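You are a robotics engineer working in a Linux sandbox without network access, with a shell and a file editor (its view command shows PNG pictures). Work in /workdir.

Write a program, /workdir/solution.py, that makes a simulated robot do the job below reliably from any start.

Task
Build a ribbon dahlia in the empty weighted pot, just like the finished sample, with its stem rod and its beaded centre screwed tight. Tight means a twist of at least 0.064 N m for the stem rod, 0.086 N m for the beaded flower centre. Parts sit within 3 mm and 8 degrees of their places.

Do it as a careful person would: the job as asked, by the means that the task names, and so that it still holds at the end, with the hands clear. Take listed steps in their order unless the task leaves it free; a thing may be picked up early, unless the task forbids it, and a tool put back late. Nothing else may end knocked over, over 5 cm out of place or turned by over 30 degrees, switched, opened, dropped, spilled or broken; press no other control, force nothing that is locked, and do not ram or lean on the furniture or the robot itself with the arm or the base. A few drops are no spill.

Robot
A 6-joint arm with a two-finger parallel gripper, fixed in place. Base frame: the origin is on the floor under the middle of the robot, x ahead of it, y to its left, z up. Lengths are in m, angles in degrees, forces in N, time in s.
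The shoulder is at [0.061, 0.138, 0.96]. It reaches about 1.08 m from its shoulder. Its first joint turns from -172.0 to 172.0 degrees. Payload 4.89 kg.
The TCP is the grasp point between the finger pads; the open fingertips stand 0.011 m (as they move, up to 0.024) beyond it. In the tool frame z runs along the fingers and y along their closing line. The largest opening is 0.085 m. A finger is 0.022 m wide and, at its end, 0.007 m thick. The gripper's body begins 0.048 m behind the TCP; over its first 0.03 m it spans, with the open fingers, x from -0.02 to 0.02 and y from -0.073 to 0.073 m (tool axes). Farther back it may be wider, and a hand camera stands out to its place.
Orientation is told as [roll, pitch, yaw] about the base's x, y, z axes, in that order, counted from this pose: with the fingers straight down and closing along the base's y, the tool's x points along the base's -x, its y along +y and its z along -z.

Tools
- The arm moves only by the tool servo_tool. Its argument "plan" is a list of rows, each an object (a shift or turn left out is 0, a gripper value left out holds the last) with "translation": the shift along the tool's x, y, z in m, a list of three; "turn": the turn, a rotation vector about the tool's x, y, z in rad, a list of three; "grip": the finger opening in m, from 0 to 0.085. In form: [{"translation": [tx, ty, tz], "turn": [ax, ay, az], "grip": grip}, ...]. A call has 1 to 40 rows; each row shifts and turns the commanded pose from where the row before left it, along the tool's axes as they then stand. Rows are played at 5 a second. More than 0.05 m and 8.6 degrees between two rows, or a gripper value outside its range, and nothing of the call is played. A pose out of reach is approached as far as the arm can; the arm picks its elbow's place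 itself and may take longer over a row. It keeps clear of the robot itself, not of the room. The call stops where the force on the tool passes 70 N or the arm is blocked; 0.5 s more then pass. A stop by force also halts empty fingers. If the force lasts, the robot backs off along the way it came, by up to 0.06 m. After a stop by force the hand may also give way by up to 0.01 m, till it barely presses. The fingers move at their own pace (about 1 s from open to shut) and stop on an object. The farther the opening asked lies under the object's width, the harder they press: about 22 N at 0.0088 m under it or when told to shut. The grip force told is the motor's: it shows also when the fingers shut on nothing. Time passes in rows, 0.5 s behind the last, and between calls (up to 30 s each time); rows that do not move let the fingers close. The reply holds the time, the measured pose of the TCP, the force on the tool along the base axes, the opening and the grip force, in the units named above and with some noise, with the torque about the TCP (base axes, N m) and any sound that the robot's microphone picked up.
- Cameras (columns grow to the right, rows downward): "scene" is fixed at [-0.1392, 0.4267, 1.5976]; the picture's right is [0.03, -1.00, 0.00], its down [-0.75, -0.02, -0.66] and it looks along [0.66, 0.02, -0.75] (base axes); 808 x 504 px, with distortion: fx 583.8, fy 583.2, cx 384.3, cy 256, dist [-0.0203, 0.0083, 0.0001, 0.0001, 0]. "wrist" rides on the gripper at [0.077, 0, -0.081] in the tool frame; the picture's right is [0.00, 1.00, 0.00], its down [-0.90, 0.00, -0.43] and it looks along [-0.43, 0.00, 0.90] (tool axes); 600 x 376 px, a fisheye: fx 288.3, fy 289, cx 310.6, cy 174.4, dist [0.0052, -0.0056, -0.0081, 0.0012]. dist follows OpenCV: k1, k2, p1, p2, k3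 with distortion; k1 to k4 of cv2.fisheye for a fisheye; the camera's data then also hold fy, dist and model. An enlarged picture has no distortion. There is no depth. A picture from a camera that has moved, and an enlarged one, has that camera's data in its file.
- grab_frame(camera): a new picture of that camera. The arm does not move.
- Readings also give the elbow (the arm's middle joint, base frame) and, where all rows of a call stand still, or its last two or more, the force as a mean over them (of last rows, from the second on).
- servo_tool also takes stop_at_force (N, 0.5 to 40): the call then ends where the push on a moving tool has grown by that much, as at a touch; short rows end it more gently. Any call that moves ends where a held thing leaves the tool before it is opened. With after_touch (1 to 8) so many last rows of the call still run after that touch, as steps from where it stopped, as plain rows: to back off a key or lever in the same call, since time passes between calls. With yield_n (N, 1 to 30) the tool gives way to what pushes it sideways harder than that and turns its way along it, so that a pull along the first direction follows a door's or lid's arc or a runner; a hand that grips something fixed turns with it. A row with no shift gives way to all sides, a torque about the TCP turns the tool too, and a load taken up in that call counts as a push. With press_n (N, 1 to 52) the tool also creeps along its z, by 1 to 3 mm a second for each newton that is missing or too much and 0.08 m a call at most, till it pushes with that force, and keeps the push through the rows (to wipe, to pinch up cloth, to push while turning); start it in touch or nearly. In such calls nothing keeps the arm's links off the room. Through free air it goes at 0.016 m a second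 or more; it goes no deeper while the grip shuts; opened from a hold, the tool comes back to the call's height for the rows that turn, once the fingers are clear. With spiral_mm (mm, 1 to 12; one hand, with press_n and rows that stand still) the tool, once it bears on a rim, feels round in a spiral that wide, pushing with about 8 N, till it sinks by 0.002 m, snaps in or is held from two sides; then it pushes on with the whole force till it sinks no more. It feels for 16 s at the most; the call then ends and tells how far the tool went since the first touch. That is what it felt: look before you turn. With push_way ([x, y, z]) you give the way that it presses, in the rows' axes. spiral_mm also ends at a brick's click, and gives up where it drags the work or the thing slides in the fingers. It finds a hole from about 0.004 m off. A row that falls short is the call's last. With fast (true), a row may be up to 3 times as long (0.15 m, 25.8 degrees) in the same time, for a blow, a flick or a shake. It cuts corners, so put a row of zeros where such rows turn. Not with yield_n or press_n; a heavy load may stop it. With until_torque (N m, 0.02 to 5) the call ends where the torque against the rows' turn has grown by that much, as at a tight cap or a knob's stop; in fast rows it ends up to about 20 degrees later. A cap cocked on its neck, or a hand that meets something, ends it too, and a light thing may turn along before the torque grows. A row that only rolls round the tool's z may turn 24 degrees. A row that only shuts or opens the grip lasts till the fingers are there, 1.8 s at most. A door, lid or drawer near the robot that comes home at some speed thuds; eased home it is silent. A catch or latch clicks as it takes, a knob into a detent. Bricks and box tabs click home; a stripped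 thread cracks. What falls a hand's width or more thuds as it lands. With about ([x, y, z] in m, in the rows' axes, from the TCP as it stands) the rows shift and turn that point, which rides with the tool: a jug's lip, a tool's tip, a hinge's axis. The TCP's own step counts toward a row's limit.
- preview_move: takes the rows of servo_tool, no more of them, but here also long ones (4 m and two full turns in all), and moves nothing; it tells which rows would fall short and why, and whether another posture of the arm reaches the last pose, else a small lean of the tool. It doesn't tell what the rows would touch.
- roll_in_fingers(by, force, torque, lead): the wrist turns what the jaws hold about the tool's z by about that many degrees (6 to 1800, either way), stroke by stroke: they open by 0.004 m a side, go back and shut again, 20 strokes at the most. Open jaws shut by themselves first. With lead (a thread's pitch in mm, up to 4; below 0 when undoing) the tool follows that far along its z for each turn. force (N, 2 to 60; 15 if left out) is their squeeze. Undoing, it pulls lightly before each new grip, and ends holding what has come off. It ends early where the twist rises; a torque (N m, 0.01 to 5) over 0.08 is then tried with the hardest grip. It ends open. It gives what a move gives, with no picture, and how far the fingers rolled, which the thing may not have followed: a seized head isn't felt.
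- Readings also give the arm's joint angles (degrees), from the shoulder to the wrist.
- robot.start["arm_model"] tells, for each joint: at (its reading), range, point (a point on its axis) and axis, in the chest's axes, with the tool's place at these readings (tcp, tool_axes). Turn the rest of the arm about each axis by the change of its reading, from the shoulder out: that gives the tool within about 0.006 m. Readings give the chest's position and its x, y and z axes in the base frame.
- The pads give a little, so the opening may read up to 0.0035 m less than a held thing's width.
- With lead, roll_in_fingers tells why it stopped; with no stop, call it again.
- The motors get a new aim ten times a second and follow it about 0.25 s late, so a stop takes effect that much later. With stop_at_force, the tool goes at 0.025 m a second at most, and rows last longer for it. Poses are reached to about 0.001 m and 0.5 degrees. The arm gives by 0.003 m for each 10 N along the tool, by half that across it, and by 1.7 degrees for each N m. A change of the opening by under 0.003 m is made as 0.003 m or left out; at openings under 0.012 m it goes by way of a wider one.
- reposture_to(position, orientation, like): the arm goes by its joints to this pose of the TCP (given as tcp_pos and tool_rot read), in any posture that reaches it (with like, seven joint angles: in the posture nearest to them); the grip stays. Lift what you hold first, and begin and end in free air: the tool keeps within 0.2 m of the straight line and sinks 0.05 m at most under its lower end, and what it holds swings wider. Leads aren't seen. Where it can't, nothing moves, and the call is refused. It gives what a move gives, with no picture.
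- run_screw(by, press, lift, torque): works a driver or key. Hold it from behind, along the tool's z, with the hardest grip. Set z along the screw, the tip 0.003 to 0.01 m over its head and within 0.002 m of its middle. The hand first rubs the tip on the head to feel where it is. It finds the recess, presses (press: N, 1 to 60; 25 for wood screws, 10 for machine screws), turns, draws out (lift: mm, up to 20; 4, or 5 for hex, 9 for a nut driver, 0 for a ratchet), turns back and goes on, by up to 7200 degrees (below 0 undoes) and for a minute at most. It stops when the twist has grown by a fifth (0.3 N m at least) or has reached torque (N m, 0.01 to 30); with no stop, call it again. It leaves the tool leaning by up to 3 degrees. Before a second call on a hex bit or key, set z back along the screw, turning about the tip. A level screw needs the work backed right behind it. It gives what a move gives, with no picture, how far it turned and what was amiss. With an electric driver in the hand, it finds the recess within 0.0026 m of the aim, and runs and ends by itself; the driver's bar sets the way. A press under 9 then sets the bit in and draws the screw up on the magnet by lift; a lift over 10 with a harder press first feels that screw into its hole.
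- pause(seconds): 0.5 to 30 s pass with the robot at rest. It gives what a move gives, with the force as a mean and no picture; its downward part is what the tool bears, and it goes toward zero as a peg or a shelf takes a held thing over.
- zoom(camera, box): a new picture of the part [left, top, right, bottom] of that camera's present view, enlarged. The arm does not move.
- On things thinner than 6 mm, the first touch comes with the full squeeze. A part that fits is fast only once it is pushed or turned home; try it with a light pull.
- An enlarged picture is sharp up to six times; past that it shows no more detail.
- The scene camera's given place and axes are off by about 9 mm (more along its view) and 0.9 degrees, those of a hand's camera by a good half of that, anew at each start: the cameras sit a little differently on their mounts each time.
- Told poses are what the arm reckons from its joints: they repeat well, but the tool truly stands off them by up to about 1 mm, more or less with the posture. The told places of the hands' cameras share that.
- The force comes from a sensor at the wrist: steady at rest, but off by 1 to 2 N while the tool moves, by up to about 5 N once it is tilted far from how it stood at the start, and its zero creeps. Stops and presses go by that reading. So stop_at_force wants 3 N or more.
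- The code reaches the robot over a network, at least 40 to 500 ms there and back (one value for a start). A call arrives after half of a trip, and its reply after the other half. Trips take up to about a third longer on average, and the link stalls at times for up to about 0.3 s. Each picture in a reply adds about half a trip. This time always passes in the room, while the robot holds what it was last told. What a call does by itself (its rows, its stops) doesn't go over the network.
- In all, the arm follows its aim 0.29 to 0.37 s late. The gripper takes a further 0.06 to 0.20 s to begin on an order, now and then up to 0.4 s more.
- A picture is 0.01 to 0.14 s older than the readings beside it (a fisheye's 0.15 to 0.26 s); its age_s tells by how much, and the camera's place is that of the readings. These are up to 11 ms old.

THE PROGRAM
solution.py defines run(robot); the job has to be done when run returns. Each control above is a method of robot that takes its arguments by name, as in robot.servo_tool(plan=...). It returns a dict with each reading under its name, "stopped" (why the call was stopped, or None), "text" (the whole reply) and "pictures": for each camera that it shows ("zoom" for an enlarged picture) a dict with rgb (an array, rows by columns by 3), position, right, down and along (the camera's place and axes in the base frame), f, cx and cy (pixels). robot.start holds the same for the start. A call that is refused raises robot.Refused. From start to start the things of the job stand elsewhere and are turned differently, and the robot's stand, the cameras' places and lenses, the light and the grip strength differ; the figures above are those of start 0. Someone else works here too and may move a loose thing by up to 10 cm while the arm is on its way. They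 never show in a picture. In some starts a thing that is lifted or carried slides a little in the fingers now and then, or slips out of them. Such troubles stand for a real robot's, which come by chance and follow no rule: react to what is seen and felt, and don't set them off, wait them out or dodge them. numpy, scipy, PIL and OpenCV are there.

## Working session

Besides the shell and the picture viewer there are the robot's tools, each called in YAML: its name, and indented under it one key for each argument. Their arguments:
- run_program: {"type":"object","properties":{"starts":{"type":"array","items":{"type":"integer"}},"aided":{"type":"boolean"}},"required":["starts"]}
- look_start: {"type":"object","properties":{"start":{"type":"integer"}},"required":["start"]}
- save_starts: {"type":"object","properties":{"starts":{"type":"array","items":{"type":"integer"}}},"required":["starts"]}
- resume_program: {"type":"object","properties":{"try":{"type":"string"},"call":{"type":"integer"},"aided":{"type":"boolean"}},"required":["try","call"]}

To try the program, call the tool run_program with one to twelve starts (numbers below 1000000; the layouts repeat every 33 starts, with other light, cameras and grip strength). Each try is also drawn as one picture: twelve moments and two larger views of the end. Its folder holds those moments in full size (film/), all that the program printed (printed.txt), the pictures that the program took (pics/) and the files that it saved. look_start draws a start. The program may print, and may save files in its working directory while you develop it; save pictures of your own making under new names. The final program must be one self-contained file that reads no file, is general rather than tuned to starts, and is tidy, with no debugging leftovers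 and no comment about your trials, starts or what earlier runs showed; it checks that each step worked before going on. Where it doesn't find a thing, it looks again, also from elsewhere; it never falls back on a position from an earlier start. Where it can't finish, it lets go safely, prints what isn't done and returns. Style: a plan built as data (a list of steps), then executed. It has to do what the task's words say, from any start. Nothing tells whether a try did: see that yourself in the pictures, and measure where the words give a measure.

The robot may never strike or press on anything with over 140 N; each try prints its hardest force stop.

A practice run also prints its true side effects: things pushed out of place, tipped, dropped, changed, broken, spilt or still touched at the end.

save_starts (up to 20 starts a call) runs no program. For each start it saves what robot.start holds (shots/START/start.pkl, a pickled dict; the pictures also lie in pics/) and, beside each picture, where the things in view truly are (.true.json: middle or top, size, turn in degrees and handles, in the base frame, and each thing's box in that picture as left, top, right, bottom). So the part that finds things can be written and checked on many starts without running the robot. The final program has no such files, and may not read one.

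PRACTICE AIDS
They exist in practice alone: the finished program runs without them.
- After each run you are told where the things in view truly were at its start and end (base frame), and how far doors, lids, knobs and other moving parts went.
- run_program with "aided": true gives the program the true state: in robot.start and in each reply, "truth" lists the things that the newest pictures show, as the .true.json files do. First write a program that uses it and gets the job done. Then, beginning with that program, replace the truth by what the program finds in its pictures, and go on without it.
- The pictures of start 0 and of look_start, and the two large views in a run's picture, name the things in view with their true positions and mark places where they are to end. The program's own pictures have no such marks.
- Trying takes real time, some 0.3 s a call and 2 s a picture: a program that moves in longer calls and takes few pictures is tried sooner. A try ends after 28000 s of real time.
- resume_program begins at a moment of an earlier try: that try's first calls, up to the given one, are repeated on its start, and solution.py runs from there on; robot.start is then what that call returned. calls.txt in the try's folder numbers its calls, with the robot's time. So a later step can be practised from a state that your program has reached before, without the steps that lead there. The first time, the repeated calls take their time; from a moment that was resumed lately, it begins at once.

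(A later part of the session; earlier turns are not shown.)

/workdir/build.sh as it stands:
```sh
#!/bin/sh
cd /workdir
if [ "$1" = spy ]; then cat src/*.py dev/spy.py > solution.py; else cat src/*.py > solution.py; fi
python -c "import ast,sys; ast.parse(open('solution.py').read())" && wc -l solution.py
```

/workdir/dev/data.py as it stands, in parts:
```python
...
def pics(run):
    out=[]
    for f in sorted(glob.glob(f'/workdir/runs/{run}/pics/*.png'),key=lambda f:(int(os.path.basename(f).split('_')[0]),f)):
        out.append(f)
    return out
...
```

run_program:
  starts: [429,432,433,435,439,440,441,442,443,454]
  aided: true

```text
start 429: the program ran to its end; ended at 1447 s after 812 calls; force stops 0; side effects: none; picture: runs/031_start429/film.png
truly, at the start (base frame, m): weighted pot middle [0.598, 0.478, 0.786], turned -46.0 degrees; stem sleeve middle [0.612, 0.31, 0.789], turned -38.0 degrees; leaf collar middle [0.715, 0.215, 0.785], turned -38.0 degrees; stem sleeve middle [0.651, 0.279, 0.789], turned -38.0 degrees; leaf collar middle [0.791, 0.215, 0.785], turned -38.0 degrees; calyx middle [0.42, 0.52, 0.785], turned -47.0 degrees; largest petal ring middle [0.282, 0.732, 0.785], turned -124.0 degrees; large petal ring middle [0.474, 0.6, 0.787], turned -47.0 degrees; medium petal ring middle [0.691, 0.368, 0.789], turned -38.0 degrees; small petal ring middle [0.79, 0.303, 0.79], turned -38.0 degrees; smallest petal ring middle [0.334, 0.548, 0.779], turned 51.0 degrees; stem rod middle [0.879, 0.245, 0.862], turned -38.0 degrees; beaded flower centre middle [0.801, 0.147, 0.792], turned -38.0 degrees
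truly, at the end (base frame, m): weighted pot middle [0.593, 0.476, 0.786], turned -55.0 degrees; leaf collar middle [0.593, 0.476, 0.891], turned 42.0 degrees; stem sleeve middle [0.594, 0.476, 0.873], turned -18.0 degrees; leaf collar middle [0.593, 0.476, 0.855], turned -52.0 degrees; largest petal ring middle [0.593, 0.476, 0.92], turned -175.0 degrees; large petal ring middle [0.593, 0.476, 0.935], turned -79.0 degrees; medium petal ring middle [0.594, 0.475, 0.95], turned -49.0 degrees; small petal ring middle [0.593, 0.476, 0.965], turned -44.0 degrees; smallest petal ring middle [0.595, 0.476, 0.977], turned 2.0 degrees; stem rod middle [0.593, 0.476, 0.896], turned 116.0 degrees; beaded flower centre middle [0.593, 0.476, 0.993], turned -71.0 degrees
c812 The dahlia is built.

start 432: the program ran to its end; ended at 1251 s after 758 calls; force stops 0; side effects: none; picture: runs/031_start432/film.png
truly, at the start (base frame, m): weighted pot middle [0.632, 0.552, 0.786], turned -58.0 degrees; stem sleeve middle [0.642, 0.398, 0.789], turned -50.0 degrees; leaf collar middle [0.724, 0.284, 0.785], turned -50.0 degrees; stem sleeve middle [0.674, 0.36, 0.789], turned -50.0 degrees; leaf collar middle [0.8, 0.27, 0.785], turned -50.0 degrees; calyx middle [0.406, 0.562, 0.785], turned 129.0 degrees; largest petal ring middle [0.31, 0.798, 0.785], turned -14.0 degrees; large petal ring middle [0.513, 0.669, 0.787], turned -25.0 degrees; medium petal ring middle [0.732, 0.44, 0.789], turned -50.0 degrees; small petal ring middle [0.816, 0.356, 0.79], turned -50.0 degrees; smallest petal ring middle [0.362, 0.653, 0.789], turned -47.0 degrees; stem rod middle [0.892, 0.282, 0.862], turned -50.0 degrees; beaded flower centre middle [0.796, 0.201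, 0.792], turned -50.0 degrees
truly, at the end (base frame, m): weighted pot middle [0.636, 0.552, 0.786], turned -64.0 degrees; stem sleeve middle [0.635, 0.552, 0.837], turned -60.0 degrees; leaf collar middle [0.635, 0.552, 0.855], turned -71.0 degrees; leaf collar middle [0.635, 0.551, 0.891], turned 2.0 degrees; largest petal ring middle [0.635, 0.552, 0.92], turned -69.0 degrees; large petal ring middle [0.636, 0.552, 0.935], turned -62.0 degrees; medium petal ring middle [0.636, 0.55, 0.95], turned -66.0 degrees; small petal ring middle [0.636, 0.552, 0.965], turned -61.0 degrees; smallest petal ring middle [0.635, 0.55, 0.977], turned -96.0 degrees; stem rod middle [0.636, 0.552, 0.896], turned 109.0 degrees; beaded flower centre middle [0.636, 0.552, 0.993], turned 70.0 degrees; stem parts board middle [0.765, 0.339, 0.769], turned -50.0 degrees
c758 The dahlia is built.

start 433: the program ran to its end; ended at 1330 s after 840 calls; force stops 0; side effects: none; picture: runs/031_start433/film.png
truly, at the start (base frame, m): weighted pot middle [0.596, 0.662, 0.786], turned -56.0 degrees; stem sleeve middle [0.587, 0.491, 0.789], turned -44.0 degrees; leaf collar middle [0.679, 0.385, 0.785], turned -44.0 degrees; stem sleeve middle [0.623, 0.456, 0.789], turned -44.0 degrees; leaf collar middle [0.755, 0.377, 0.785], turned -44.0 degrees; calyx middle [0.347, 0.694, 0.785], turned -42.0 degrees; largest petal ring middle [0.281, 0.91, 0.785], turned 118.0 degrees; large petal ring middle [0.443, 0.773, 0.787], turned -45.0 degrees; medium petal ring middle [0.672, 0.54, 0.789], turned -44.0 degrees; small petal ring middle [0.764, 0.464, 0.79], turned -44.0 degrees; smallest petal ring middle [0.323, 0.769, 0.789], turned -45.0 degrees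; stem rod middle [0.846, 0.398, 0.862], turned -44.0 degrees; beaded flower centre middle [0.758, 0.309, 0.792], turned -44.0 degrees
truly, at the end (base frame, m): weighted pot middle [0.596, 0.66, 0.786], turned -68.0 degrees; stem sleeve middle [0.597, 0.66, 0.837], turned -40.0 degrees; leaf collar middle [0.596, 0.66, 0.855], turned 125.0 degrees; leaf collar middle [0.597, 0.66, 0.891], turned 33.0 degrees; largest petal ring middle [0.596, 0.66, 0.92], turned 76.0 degrees; large petal ring middle [0.596, 0.66, 0.935], turned -159.0 degrees; medium petal ring middle [0.595, 0.659, 0.95], turned -136.0 degrees; small petal ring middle [0.597, 0.66, 0.965], turned -128.0 degrees; smallest petal ring middle [0.595, 0.66, 0.977], turned -169.0 degrees; stem rod middle [0.596, 0.66, 0.896], turned 88.0 degrees; beaded flower centre middle [0.596, 0.66, 0.993], turned 30.0 degrees; stem parts board middle [0.715, 0.443, 0.769], turned -44.0 degrees
c840 The dahlia is built.

start 435: the program ran to its end; ended at 1296 s after 831 calls; force stops 0; side effects: none; picture: runs/031_start435/film.png
truly, at the start (base frame, m): weighted pot middle [0.619, 0.607, 0.786], turned -58.0 degrees; stem sleeve middle [0.646, 0.468, 0.789], turned -49.0 degrees; leaf collar middle [0.729, 0.355, 0.785], turned -49.0 degrees; stem sleeve middle [0.679, 0.43, 0.789], turned -49.0 degrees; leaf collar middle [0.805, 0.341, 0.785], turned -49.0 degrees; calyx middle [0.373, 0.661, 0.785], turned 138.0 degrees; largest petal ring middle [0.298, 0.88, 0.785], turned -130.0 degrees; large petal ring middle [0.474, 0.732, 0.787], turned -38.0 degrees; medium petal ring middle [0.736, 0.51, 0.789], turned -49.0 degrees; small petal ring middle [0.821, 0.427,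 0.79], turned -49.0 degrees; smallest petal ring middle [0.331, 0.735, 0.789], turned 30.0 degrees; stem rod middle [0.897, 0.354, 0.862], turned -49.0 degrees; beaded flower centre middle [0.802, 0.272, 0.792], turned -49.0 degrees; petal board middle [0.386, 0.762, 0.769], turned -38.0 degrees
truly, at the end (base frame, m): weighted pot middle [0.62, 0.607, 0.786], turned -61.0 degrees; leaf collar middle [0.62, 0.606, 0.855], turned -90.0 degrees; leaf collar middle [0.62, 0.607, 0.891], turned -1.0 degrees; largest petal ring middle [0.62, 0.607, 0.92], turned -165.0 degrees; large petal ring middle [0.62, 0.607, 0.935], turned -56.0 degrees; medium petal ring middle [0.62, 0.605, 0.95], turned -78.0 degrees; small petal ring middle [0.62, 0.607, 0.965], turned -37.0 degrees; smallest petal ring middle [0.621, 0.607, 0.977], turned 0.0 degrees; stem rod middle [0.62, 0.607, 0.896], turned 67.0 degrees; beaded flower centre middle [0.62, 0.607, 0.993], turned 94.0 degrees; stem parts board middle [0.77, 0.409, 0.769], turned -49.0 degrees
c46 !! [46 t95] stopped in row 6: the held thing left the tool; the commanded pose is now the measured one [] [0.8964, 0.3515, 1.0039] [0.2, 0.0
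c46 stand the stem rod in the pot: the arm did not get there (stopped in row 6: the held thing left the tool; the commanded pose is now the meas
c831 The dahlia is built.

start 439: the program ran to its end; ended at 1153 s after 715 calls; force stops 0; side effects: none; picture: runs/031_start439/film.png
truly, at the start (base frame, m): weighted pot middle [0.677, 0.524, 0.786], turned -34.0 degrees; stem sleeve middle [0.698, 0.371, 0.789], turned -47.0 degrees; leaf collar middle [0.786, 0.261, 0.785], turned -47.0 degrees; stem sleeve middle [0.732, 0.334, 0.789], turned -47.0 degrees; leaf collar middle [0.862, 0.25, 0.785], turned -47.0 degrees; calyx middle [0.445, 0.615, 0.785], turned 45.0 degrees; largest petal ring middle [0.394, 0.777, 0.785], turned -40.0 degrees; large petal ring middle [0.545, 0.711, 0.787], turned 61.0 degrees; medium petal ring middle [0.786, 0.416, 0.789], turned -47.0 degrees; small petal ring middle [0.874, 0.337, 0.79], turned -47.0 degrees; smallest petal ring middle [0.348, 0.67, 0.789], turned 94.0 degrees; stem rod middle [0.953, 0.267, 0.862], turned -47.0 degrees; beaded flower centre middle [0.861, 0.181, 0.792], turned -47.0 degrees; petal board middle [0.443, 0.708, 0.769], turned -40.0 degrees
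truly, at the end (base frame, m): weighted pot middle [0.676, 0.527, 0.786], turned -37.0 degrees; leaf collar middle [0.676, 0.526, 0.855], turned -56.0 degrees; stem sleeve middle [0.676, 0.526, 0.837], turned -52.0 degrees; leaf collar middle [0.676, 0.526, 0.891], turned 36.0 degrees; largest petal ring middle [0.676, 0.527, 0.92], turned -77.0 degrees; large petal ring middle [0.676, 0.526, 0.935], turned 33.0 degrees; medium petal ring middle [0.677, 0.525, 0.95], turned -49.0 degrees; small petal ring middle [0.676, 0.527, 0.965], turned -44.0 degrees; smallest petal ring middle [0.678, 0.527, 0.977], turned 28.0 degrees; stem rod middle [0.676, 0.527, 0.896], turned 112.0 degrees; beaded flower centre middle [0.676, 0.527, 0.993], turned 89.0 degrees
c715 The dahlia is built.

start 440: the program ran to its end; ended at 1211 s after 786 calls; force stops 0; side effects: none; picture: runs/031_start440/film.png
truly, at the start (base frame, m): weighted pot middle [0.631, 0.548, 0.786], turned -58.0 degrees; stem sleeve middle [0.647, 0.384, 0.789], turned -54.0 degrees; leaf collar middle [0.721, 0.265, 0.785], turned -54.0 degrees; stem sleeve middle [0.677, 0.344, 0.789], turned -54.0 degrees; leaf collar middle [0.795, 0.245, 0.785], turned -54.0 degrees; calyx middle [0.246, 0.69, 0.785], turned -40.0 degrees; largest petal ring middle [0.341, 0.742, 0.785], turned -45.0 degrees; large petal ring middle [0.51, 0.65, 0.787], turned -133.0 degrees; medium petal ring middle [0.739, 0.419, 0.789], turned -54.0 degrees; small petal ring middle [0.818, 0.33, 0.79], turned -54.0 degrees; smallest petal ring middle [0.359, 0.577, 0.789], turned 79.0 degrees; stem rod middle [0.888, 0.251, 0.862], turned -54.0 degrees; beaded flower centre middle [0.787, 0.177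, 0.792], turned -54.0 degrees; stem parts board middle [0.765, 0.316, 0.769], turned -54.0 degrees
truly, at the end (base frame, m): weighted pot middle [0.635, 0.549, 0.786], turned -60.0 degrees; leaf collar middle [0.635, 0.549, 0.855], turned -52.0 degrees; leaf collar middle [0.635, 0.549, 0.891], turned 52.0 degrees; largest petal ring middle [0.635, 0.549, 0.92], turned -91.0 degrees; large petal ring middle [0.635, 0.549, 0.935], turned -100.0 degrees; medium petal ring middle [0.636, 0.548, 0.95], turned -52.0 degrees; small petal ring middle [0.635, 0.549, 0.965], turned -52.0 degrees; smallest petal ring middle [0.636, 0.55, 0.977], turned 42.0 degrees; stem rod middle [0.635, 0.549, 0.896], turned 111.0 degrees; beaded flower centre middle [0.635, 0.549, 0.993], turned 76.0 degrees; petal board middle [0.383, 0.668, 0.769], turned -45.0 degrees; stem parts board middle [0.765, 0.316, 0.769], turned -54.0 degrees
c465 !! [465 t716] stopped in row 5: the held thing left the tool; the commanded pose is now the measured one [] [0.5113, 0.6502, 1.0267] [-0.2, 
c465 slide the large petal ring on the rod: the arm did not get there (stopped in row 5: the held thing left the tool; the commanded pose is now 
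c786 The dahlia is built.

start 441: the program ran to its end; ended at 1323 s after 801 calls; force stops 0; side effects: none; picture: runs/031_start441/film.png
truly, at the start (base frame, m): weighted pot middle [0.594, 0.592, 0.786], turned -54.0 degrees; stem sleeve middle [0.651, 0.445, 0.789], turned -51.0 degrees; leaf collar middle [0.73, 0.329, 0.785], turned -51.0 degrees; stem sleeve middle [0.682, 0.406, 0.789], turned -51.0 degrees; leaf collar middle [0.805, 0.312, 0.785], turned -51.0 degrees; calyx middle [0.42, 0.625, 0.785], turned 157.0 degrees; largest petal ring middle [0.352, 0.876, 0.785], turned -133.0 degrees; large petal ring middle [0.51, 0.703, 0.787], turned 44.0 degrees; medium petal ring middle [0.741, 0.484, 0.789], turned -51.0 degrees; small petal ring middle [0.824, 0.398, 0.79], turned -51.0 degrees; smallest petal ring middle [0.369, 0.696, 0.789], turned -45.0 degrees; stem rod middle [0.897, 0.322, 0.862], turned -51.0 degrees; beaded flower centre middle [0.8, 0.244, 0.792], turned -51.0 degrees; stem parts board middle [0.772, 0.382, 0.769], turned -51.0 degrees
truly, at the end (base frame, m): weighted pot middle [0.593, 0.596, 0.786], turned -63.0 degrees; leaf collar middle [0.593, 0.596, 0.855], turned -50.0 degrees; stem sleeve middle [0.593, 0.596, 0.837], turned -9.0 degrees; leaf collar middle [0.593, 0.596, 0.891], turned 18.0 degrees; largest petal ring middle [0.593, 0.596, 0.92], turned -161.0 degrees; large petal ring middle [0.593, 0.596, 0.935], turned 16.0 degrees; medium petal ring middle [0.594, 0.595, 0.95], turned -42.0 degrees; small petal ring middle [0.593, 0.596, 0.965], turned -34.0 degrees; smallest petal ring middle [0.594, 0.595, 0.977], turned -47.0 degrees; stem rod middle [0.593, 0.596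, 0.896], turned 105.0 degrees; beaded flower centre middle [0.593, 0.596, 0.993], turned 93.0 degrees
c215 !! [215 t416] stopped in row 4: the held thing left the tool; the commanded pose is now the measured one [] [0.6434, 0.488, 0.9666] [-0.9, 0
c215 slide the stem sleeve on the rod: the arm did not get there (stopped in row 4: the held thing left the tool; the commanded pose is now the m
c801 The dahlia is built.

start 442: the program ran to its end; ended at 1241 s after 747 calls; force stops 0; side effects: none; picture: runs/031_start442/film.png
truly, at the start (base frame, m): weighted pot middle [0.549, 0.621, 0.786], turned -46.0 degrees; stem sleeve middle [0.571, 0.446, 0.789], turned -47.0 degrees; leaf collar middle [0.659, 0.336, 0.785], turned -47.0 degrees; stem sleeve middle [0.605, 0.409, 0.789], turned -47.0 degrees; leaf collar middle [0.735, 0.324, 0.785], turned -47.0 degrees; calyx middle [0.338, 0.597, 0.77], turned 20.0 degrees; largest petal ring middle [0.257, 0.836, 0.785], turned 32.0 degrees; large petal ring middle [0.451, 0.736, 0.787], turned -67.0 degrees; medium petal ring middle [0.659, 0.491, 0.789], turned -47.0 degrees; small petal ring middle [0.747, 0.411, 0.79], turned -47.0 degrees; smallest petal ring middle [0.285, 0.667, 0.789], turned -42.0 degrees; stem rod middle [0.826, 0.341, 0.862], turned -47.0 degrees; beaded flower centre middle [0.734, 0.256, 0.792], turned -47.0 degrees
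truly, at the end (base frame, m): weighted pot middle [0.545, 0.627, 0.786], turned -56.0 degrees; stem sleeve middle [0.545, 0.627, 0.837], turned -36.0 degrees; leaf collar middle [0.545, 0.627, 0.891], turned -141.0 degrees; leaf collar middle [0.545, 0.627, 0.855], turned -49.0 degrees; largest petal ring middle [0.545, 0.627, 0.92], turned 1.0 degrees; large petal ring middle [0.544, 0.627, 0.935], turned -82.0 degrees; medium petal ring middle [0.546, 0.626, 0.95], turned -40.0 degrees; small petal ring middle [0.545, 0.627, 0.965], turned -31.0 degrees; smallest petal ring middle [0.544, 0.626, 0.977], turned -106.0 degrees; stem rod middle [0.545, 0.627, 0.896], turned 111.0 degrees; beaded flower centre middle [0.545, 0.627, 0.993], turned 97.0 degrees; stem parts board middle [0.697, 0.392, 0.769], turned -47.0 degrees; petal board middle [0.33, 0.747, 0.769], turned -42.0 degrees
c304 slide the leaf collar on the rod: the fingers closed to 0 mm, which is not the leaf collar
c747 The dahlia is built.

start 443: the program ran to its end; ended at 1366 s after 724 calls; force stops 0; side effects: none; picture: runs/031_start443/film.png
truly, at the start (base frame, m): weighted pot middle [0.612, 0.536, 0.786], turned -46.0 degrees; stem sleeve middle [0.632, 0.393, 0.789], turned -52.0 degrees; leaf collar middle [0.71, 0.277, 0.785], turned -52.0 degrees; stem sleeve middle [0.663, 0.354, 0.789], turned -52.0 degrees; leaf collar middle [0.785, 0.26, 0.785], turned -52.0 degrees; calyx middle [0.404, 0.557, 0.785], turned -101.0 degrees; largest petal ring middle [0.342, 0.779, 0.785], turned -44.0 degrees; large petal ring middle [0.483, 0.67, 0.787], turned -111.0 degrees; medium petal ring middle [0.722, 0.432, 0.789], turned -52.0 degrees; small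 petal ring middle [0.804, 0.345, 0.79], turned -52.0 degrees; smallest petal ring middle [0.287, 0.672, 0.789], turned 87.0 degrees; stem rod middle [0.877, 0.269, 0.862], turned -52.0 degrees; beaded flower centre middle [0.779, 0.191, 0.792], turned -52.0 degrees; stem parts board middle [0.752, 0.33, 0.769], turned -52.0 degrees
truly, at the end (base frame, m): weighted pot middle [0.609, 0.533, 0.786], turned -52.0 degrees; stem sleeve middle [0.61, 0.534, 0.837], turned -70.0 degrees; leaf collar middle [0.609, 0.533, 0.855], turned -56.0 degrees; leaf collar middle [0.609, 0.533, 0.891], turned 35.0 degrees; largest petal ring middle [0.609, 0.533, 0.92], turned -85.0 degrees; large petal ring middle [0.609, 0.533, 0.935], turned -137.0 degrees; medium petal ring middle [0.611, 0.532, 0.95], turned -41.0 degrees; small petal ring middle [0.609, 0.533, 0.965], turned -48.0 degrees; smallest petal ring middle [0.61, 0.534, 0.977], turned 27.0 degrees; stem rod middle [0.609, 0.533, 0.896], turned 106.0 degrees; beaded flower centre middle [0.609, 0.533, 0.993], turned -21.0 degrees; stem parts board middle [0.752, 0.33, 0.769], turned -52.0 degrees
c724 The dahlia is built.

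start 454: the program ran to its end; ended at 1503 s after 1015 calls; force stops 0; side effects: none; picture: runs/031_start454/film.png
truly, at the start (base frame, m): weighted pot middle [0.703, 0.623, 0.786], turned -41.0 degrees; stem sleeve middle [0.694, 0.431, 0.789], turned -43.0 degrees; leaf collar middle [0.789, 0.328, 0.785], turned -43.0 degrees; stem sleeve middle [0.731, 0.397, 0.789], turned -43.0 degrees; leaf collar middle [0.866, 0.322, 0.785], turned -43.0 degrees; calyx middle [0.516, 0.612, 0.785], turned -177.0 degrees; largest petal ring middle [0.336, 0.84, 0.785], turned 110.0 degrees; large petal ring middle [0.577, 0.711, 0.787], turned -135.0 degrees; medium petal ring middle [0.778, 0.483, 0.789], turned -43.0 degrees; small petal ring middle [0.872, 0.409, 0.79], turned -43.0 degrees; smallest petal ring middle [0.408, 0.683, 0.789], turned -128.0 degrees; stem rod middle [0.955, 0.345, 0.862], turned -43.0 degrees; beaded flower centre middle [0.87, 0.254, 0.792], turned -43.0 degrees; petal board middle [0.455, 0.753, 0.769], turned -40.0 degrees
truly, at the end (base frame, m): weighted pot middle [0.706, 0.619, 0.786], turned -48.0 degrees; leaf collar middle [0.706, 0.619, 0.855], turned 121.0 degrees; stem sleeve middle [0.706, 0.619, 0.837], turned -59.0 degrees; leaf collar middle [0.706, 0.619, 0.891], turned 32.0 degrees; largest petal ring middle [0.706, 0.619, 0.92], turned 48.0 degrees; large petal ring middle [0.706, 0.619, 0.935], turned 160.0 degrees; medium petal ring middle [0.707, 0.618, 0.95], turned -34.0 degrees; small petal ring middle [0.706, 0.619, 0.965], turned -35.0 degrees; smallest petal ring middle [0.705, 0.618, 0.977], turned -140.0 degrees; stem rod middle [0.706, 0.619, 0.896], turned 43.0 degrees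; beaded flower centre middle [0.706, 0.619, 0.993], turned -8.0 degrees; stem parts board middle [0.823, 0.386, 0.769], turned -43.0 degrees
c551 slide the large petal ring on the rod: the large petal ring is no longer where it was
c1015 The dahlia is built.
```

```bash
cd /workdir; for s in 435 440 441; do echo "## $s"; grep -B5 -A9 "left the tool; the commanded pose is now the measured one \[" runs/031_start$s/log.txt | cut -c1-200; done; for f in runs/031*/log.txt; do grep "twists" $f | tail -3 | sed -n '1p;3p' | awk '{printf "%s:", $3; for(i=NF-4;i<=NF;i++) printf " %s", $i; printf " | "}'; echo; done
```

```text
## 435
   mount [-1.0, 0.3, -3.2] [0.48, 0.58, -1.03] pot [619.6, 606.2, 813.7] bearing 50.0 {'sample': [0.808, 0.661], 'rod': [0.897, 0.354], 'flower': [0.62, 0.606]}
== stand the stem rod in the pot (call 33, t 48) pot:-58.0
     9 inspect     c39 su 0.78 top [897.5, 352.6, 953.7] tilt 0.3 off [2.0, 1.6, -10.0] | stem rod d[-0.5, 1.4] z[0.77, 0.954] tilt 0
   grasp stem rod turned 0 lean 10
    11 take        c43 su 0.83 top [898.0, 352.8, 953.8] tilt 0.1 off [0.5, 0.2, 0.2] | stem rod d[-1.0, 1.2] z[0.77, 0.954] tilt 0
!! [46 t95] stopped in row 6: the held thing left the tool; the commanded pose is now the measured one [] [0.8964, 0.3515, 1.0039] [0.2, 0.0, -0.7] 0.0
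stand the stem rod in the pot: the arm did not get there (stopped in row 6: the held thing left the tool; the commanded pose is now the measured one)
== stand the stem rod in the pot (call 48, t 97) pot:-58.0
    12 inspect     c54 su 0.80 top [897.8, 352.4, 953.7] tilt 0.3 off [1.6, -2.2, -9.9] | stem rod d[-0.8, 0.6] z[0.77, 0.954] tilt 0
   grasp stem rod turned 50 lean 10
    14 take        c57 su 0.79 top [898.3, 352.6, 953.9] tilt 0.1 off [0.5, 0.2, 0.2] | stem rod d[-1.3, 0.4] z[0.77, 0.954] tilt 0
   lifted width 0.0059 held [-2.8, 0.0, -7.3] [-0.17, 0.0, -0.98]
    15 sight_mouth c62 su 0.65 top [620.4, 605.9, 813.7] tilt 0.0 off [0.9, -0.3, 0.0] | weighted pot d[-1.4, 1.1] z[0.76, 0.812] tilt 0
    16 check_hold  c64 su 0.64 top [619.3, 605.2, 852.0] tilt 0.2 off [-1.4, -0.8, 0.4] | weighted pot d[-0.3, 1.8] z[0.76, 0.812] tilt 0
    [69] touch [0.6228, 0.6066, 0.9864]
## 440
== slide the large petal ring on the rod (call 452, t 694) pot:-60.0 col:-35.0 col:70.0 rod:128.0
    60 inspect     c458 su 0.89 top [511.6, 650.2, 791.7] tilt 3.3 off [-1.3, 0.0, 0.2] | large petal  d[-1.6, -0.2] z[0.778, 0.796] tilt 0
   grasp large petal ring turned 0 lean 0
    62 take        c461 su 0.93 top [511.2, 649.7, 792.3] tilt 0.2 off [-0.3, -0.5, 0.5] | large petal  d[-1.2, 0.3] z[0.778, 0.796] tilt 0
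   lifted width 0.0157 held [0.3, 0.0, 17.2] [0.0, 0.0, -1.0]
!! [465 t716] stopped in row 5: the held thing left the tool; the commanded pose is now the measured one [] [0.5113, 0.6502, 1.0267] [-0.2, -0.3, 0.9] 0.0
slide the large petal ring on the rod: the arm did not get there (stopped in row 5: the held thing left the tool; the commanded pose is now the measured one)
== slide the large petal ring on the rod (call 467, t 719) pot:-60.0 col:-35.0 col:70.0 rod:128.0
    63 inspect     c473 su 0.93 top [530.9, 606.0, 791.4] tilt 0.4 off [-1.2, 0.9, -0.1] | large petal  d[-1.9, 0.0] z[0.778, 0.796] tilt 0
   grasp large petal ring turned -30 lean 0
    65 take        c477 su 0.95 top [530.4, 606.1, 792.2] tilt 0.2 off [-0.5, 0.1, 0.8] | large petal  d[-1.4, -0.1] z[0.778, 0.796] tilt 0
   lifted width 0.016 held [0.0, 0.0, 17.1] [0.0, 0.0, -1.0]
    66 sight_mouth c482 su 0.67 top [635.5, 549.0, 988.5] tilt 0.1 off [0.2, -0.6, 0.0] | largest peta d[-2.5, 1.0] z[0.913, 0.926] tilt 0
    67 check_hold  c484 su 0.69 top [635.6, 548.3, 1016.8] tilt 0.2 off [0.0, -0.9, 0.4] | large petal  d[-1.6, 0.7] z[1.003, 1.021] tilt 0
   felt True calls 1 depth 9.0  
## 441
== slide the stem sleeve on the rod (call 199, t 389) pot:-62.0 rod:107.0
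    18 inspect     c205 su 0.95 top [682.1, 406.8, 801.0] tilt 0.2 off [0.3, 0.4, 0.2] | stem sleeve d[-0.1, -0.8] z[0.778, 0.8] tilt 0
   grasp stem sleeve turned 0 lean 25
    20 take        c211 su 0.95 top [682.5, 407.0, 800.6] tilt 0.2 off [0.3, 0.2, -0.4] | stem sleeve d[-0.5, -1.0] z[0.778, 0.8] tilt 0
   lifted width 0.0127 held [-0.4, 0.0, 14.5] [-0.42, 0.0, -0.91]
!! [215 t416] stopped in row 4: the held thing left the tool; the commanded pose is now the measured one [] [0.6434, 0.488, 0.9666] [-0.9, 0.5, 0.4] 0.0
slide the stem sleeve on the rod: the arm did not get there (stopped in row 4: the held thing left the tool; the commanded pose is now the measured one)
== slide the stem sleeve on the rod (call 217, t 418) pot:-62.0 rod:107.0
    21 inspect     c223 su 0.90 top [667.6, 444.9, 800.5] tilt 0.7 off [-4.9, 3.5, -0.3] | stem sleeve d[-0.6, -0.9] z[0.778, 0.8] tilt 0
   grasp stem sleeve turned -20 lean 25
    23 take        c226 su 0.73 top [667.9, 445.0, 800.1] tilt 0.1 off [0.3, 0.1, -0.4] | stem sleeve d[-0.9, -1.0] z[0.778, 0.8] tilt 0
   lifted width 0.0127 held [-0.3, 0.0, 13.6] [-0.42, 0.0, -0.91]
    24 sight_mouth c231 su 0.69 top [594.8, 595.9, 988.8] tilt 0.1 off [0.6, 2.1, 0.0] | stem rod d[-0.8, -0.9] z[0.804, 0.988] tilt 0
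    25 check_hold  c233 su 0.68 top [595.5, 598.1, 1025.4] tilt 2.1 off [1.0, 2.0, -0.7] | stem sleeve d[-1.5, -2.1] z[1.003, 1.025] tilt 0
   hold moved 2.3 stem sleeve width 0.0127 held [-1.8, 1.0, 15.0] [-0.42, 0.0, -0.91]
2154: 3:154/7 3:81/7 3:126/7 3:144/6 3:186/7 | 2369: 3:126/11 3:155/12 3:146/12 3:185/11 3:195/11 | 
2144: 3:129/8 3:106/8 3:105/7 3:131/7 3:191/7 | 2211: 3:110/9 3:130/9 3:139/9 3:159/9 3:159/9 | 
2171: 3:4/8 8:92/10 3:37/10 8:243/9 3:340/9 | 2197: 3:64/11 3:152/11 3:148/11 3:166/11 3:157/11 | 
2169: 3:86/7 3:142/8 3:99/7 3:168/7 3:147/8 | 2188: 3:103/11 3:121/11 3:120/10 3:152/11 3:161/10 | 
2168: 8:79/8 3:149/8 3:88/8 3:165/8 3:146/8 | 2195: 3:125/8 3:125/8 3:145/8 3:165/8 3:155/8 | 
2147: 3:99/10 3:78/9 3:37/10 8:210/10 3:153/9 | 2203: 3:121/8 3:141/9 3:121/9 3:151/7 3:181/9 | 
2231: 3:128/11 3:72/11 3:183/11 8:333/8 3:271/9 | 2189: 3:126/9 3:157/9 3:148/9 3:175/8 3:195/9 | 
2234: 8:7/7 1:57/9 8:70/9 3:154/9 3:171/9 | 2192: 3:131/9 3:111/10 3:141/9 3:181/9 3:170/8 | 
2158: 3:81/8 3:126/9 3:108/8 3:160/7 3:168/8 | 2299: 3:129/9 3:129/9 3:149/9 3:169/9 3:190/9 | 
2152: 8:73/10 3:84/10 3:103/10 3:153/11 3:212/9 | 2211: 8:149/12 3:141/11 3:140/10 3:151/11 3:197/11 | 
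```

```bash
cd /workdir; grep -n "inspect" runs/031_start441/log.txt | grep sleeve | cut -c1-170; sed -n '210,222p' runs/031_start441/calls.txt | tr '\n' ';'; python - <<'E'
import sys; sys.path.insert(0,'/workdir/dev')
from data import *
fs=[f for f in pics('031_start441') if 'wrist' in f]
print([os.path.basename(f)[:3] for f in fs])
sel=[f for f in fs if 190<int(os.path.basename(f)[:3])<235][:2]
cv2.imwrite('/workdir/view/a.png',np.hstack([cv2.imread(f) for f in sel])); print(sel)
E
```

```text
20:    18 inspect     c205 su 0.95 top [682.1, 406.8, 801.0] tilt 0.2 off [0.3, 0.4, 0.2] | stem sleeve d[-0.1, -0.8] z[0.778, 0.8] tilt 0
27:    21 inspect     c223 su 0.90 top [667.6, 444.9, 800.5] tilt 0.7 off [-4.9, 3.5, -0.3] | stem sleeve d[-0.6, -0.9] z[0.778, 0.8] tilt 0
51:    35 inspect     c291 su 0.95 top [650.7, 445.1, 800.5] tilt 0.1 off [-2.9, -0.7, -0.3] | stem sleeve d[0.3, -1.1] z[0.778, 0.8] tilt 0
210 407.4 s servo_tool;211 407.6 s zoom;212 410.5 s servo_tool;213 412.1 s servo_tool;214 413.9 s servo_tool;215 415.5 s servo_tool;216 416.5 s servo_tool;217 417.9 s servo_tool;218 422.3 s servo_tool;219 422.5 s grab_frame;220 424.2 s servo_tool;221 424.4 s zoom;222 427.5 s servo_tool;['000', '001', '003', '007', '010', '014', '018', '043', '235', '254', '287', '324', '326', '376', '428', '430', '473', '530', '580', '613', '646', '694']Traceback (most recent call last):
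  File "<stdin>", line 6, in <module>
    return _nx.concatenate(arrs, 1, dtype=dtype, casting=casting)
           ~~~~~~~~~~~~~~~^^^^^^^^^^^^^^^^^^^^^^^^^^^^^^^^^^^^^^^
ValueError: need at least one array to concatenate
```

View /workdir/view/a.png

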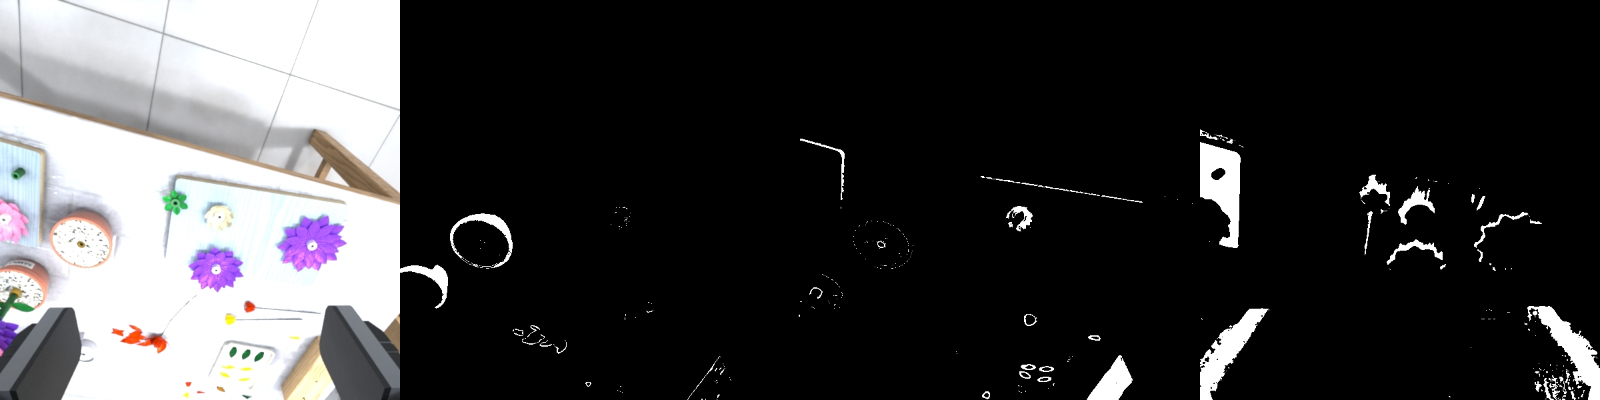

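```bash
cd /workdir; cp -r src /tmp/src_031; cp -r src dev/src_031; ./build.sh; grep -c "_spy\|truth" solution.py
```

```text
1718 solution.py
0
```

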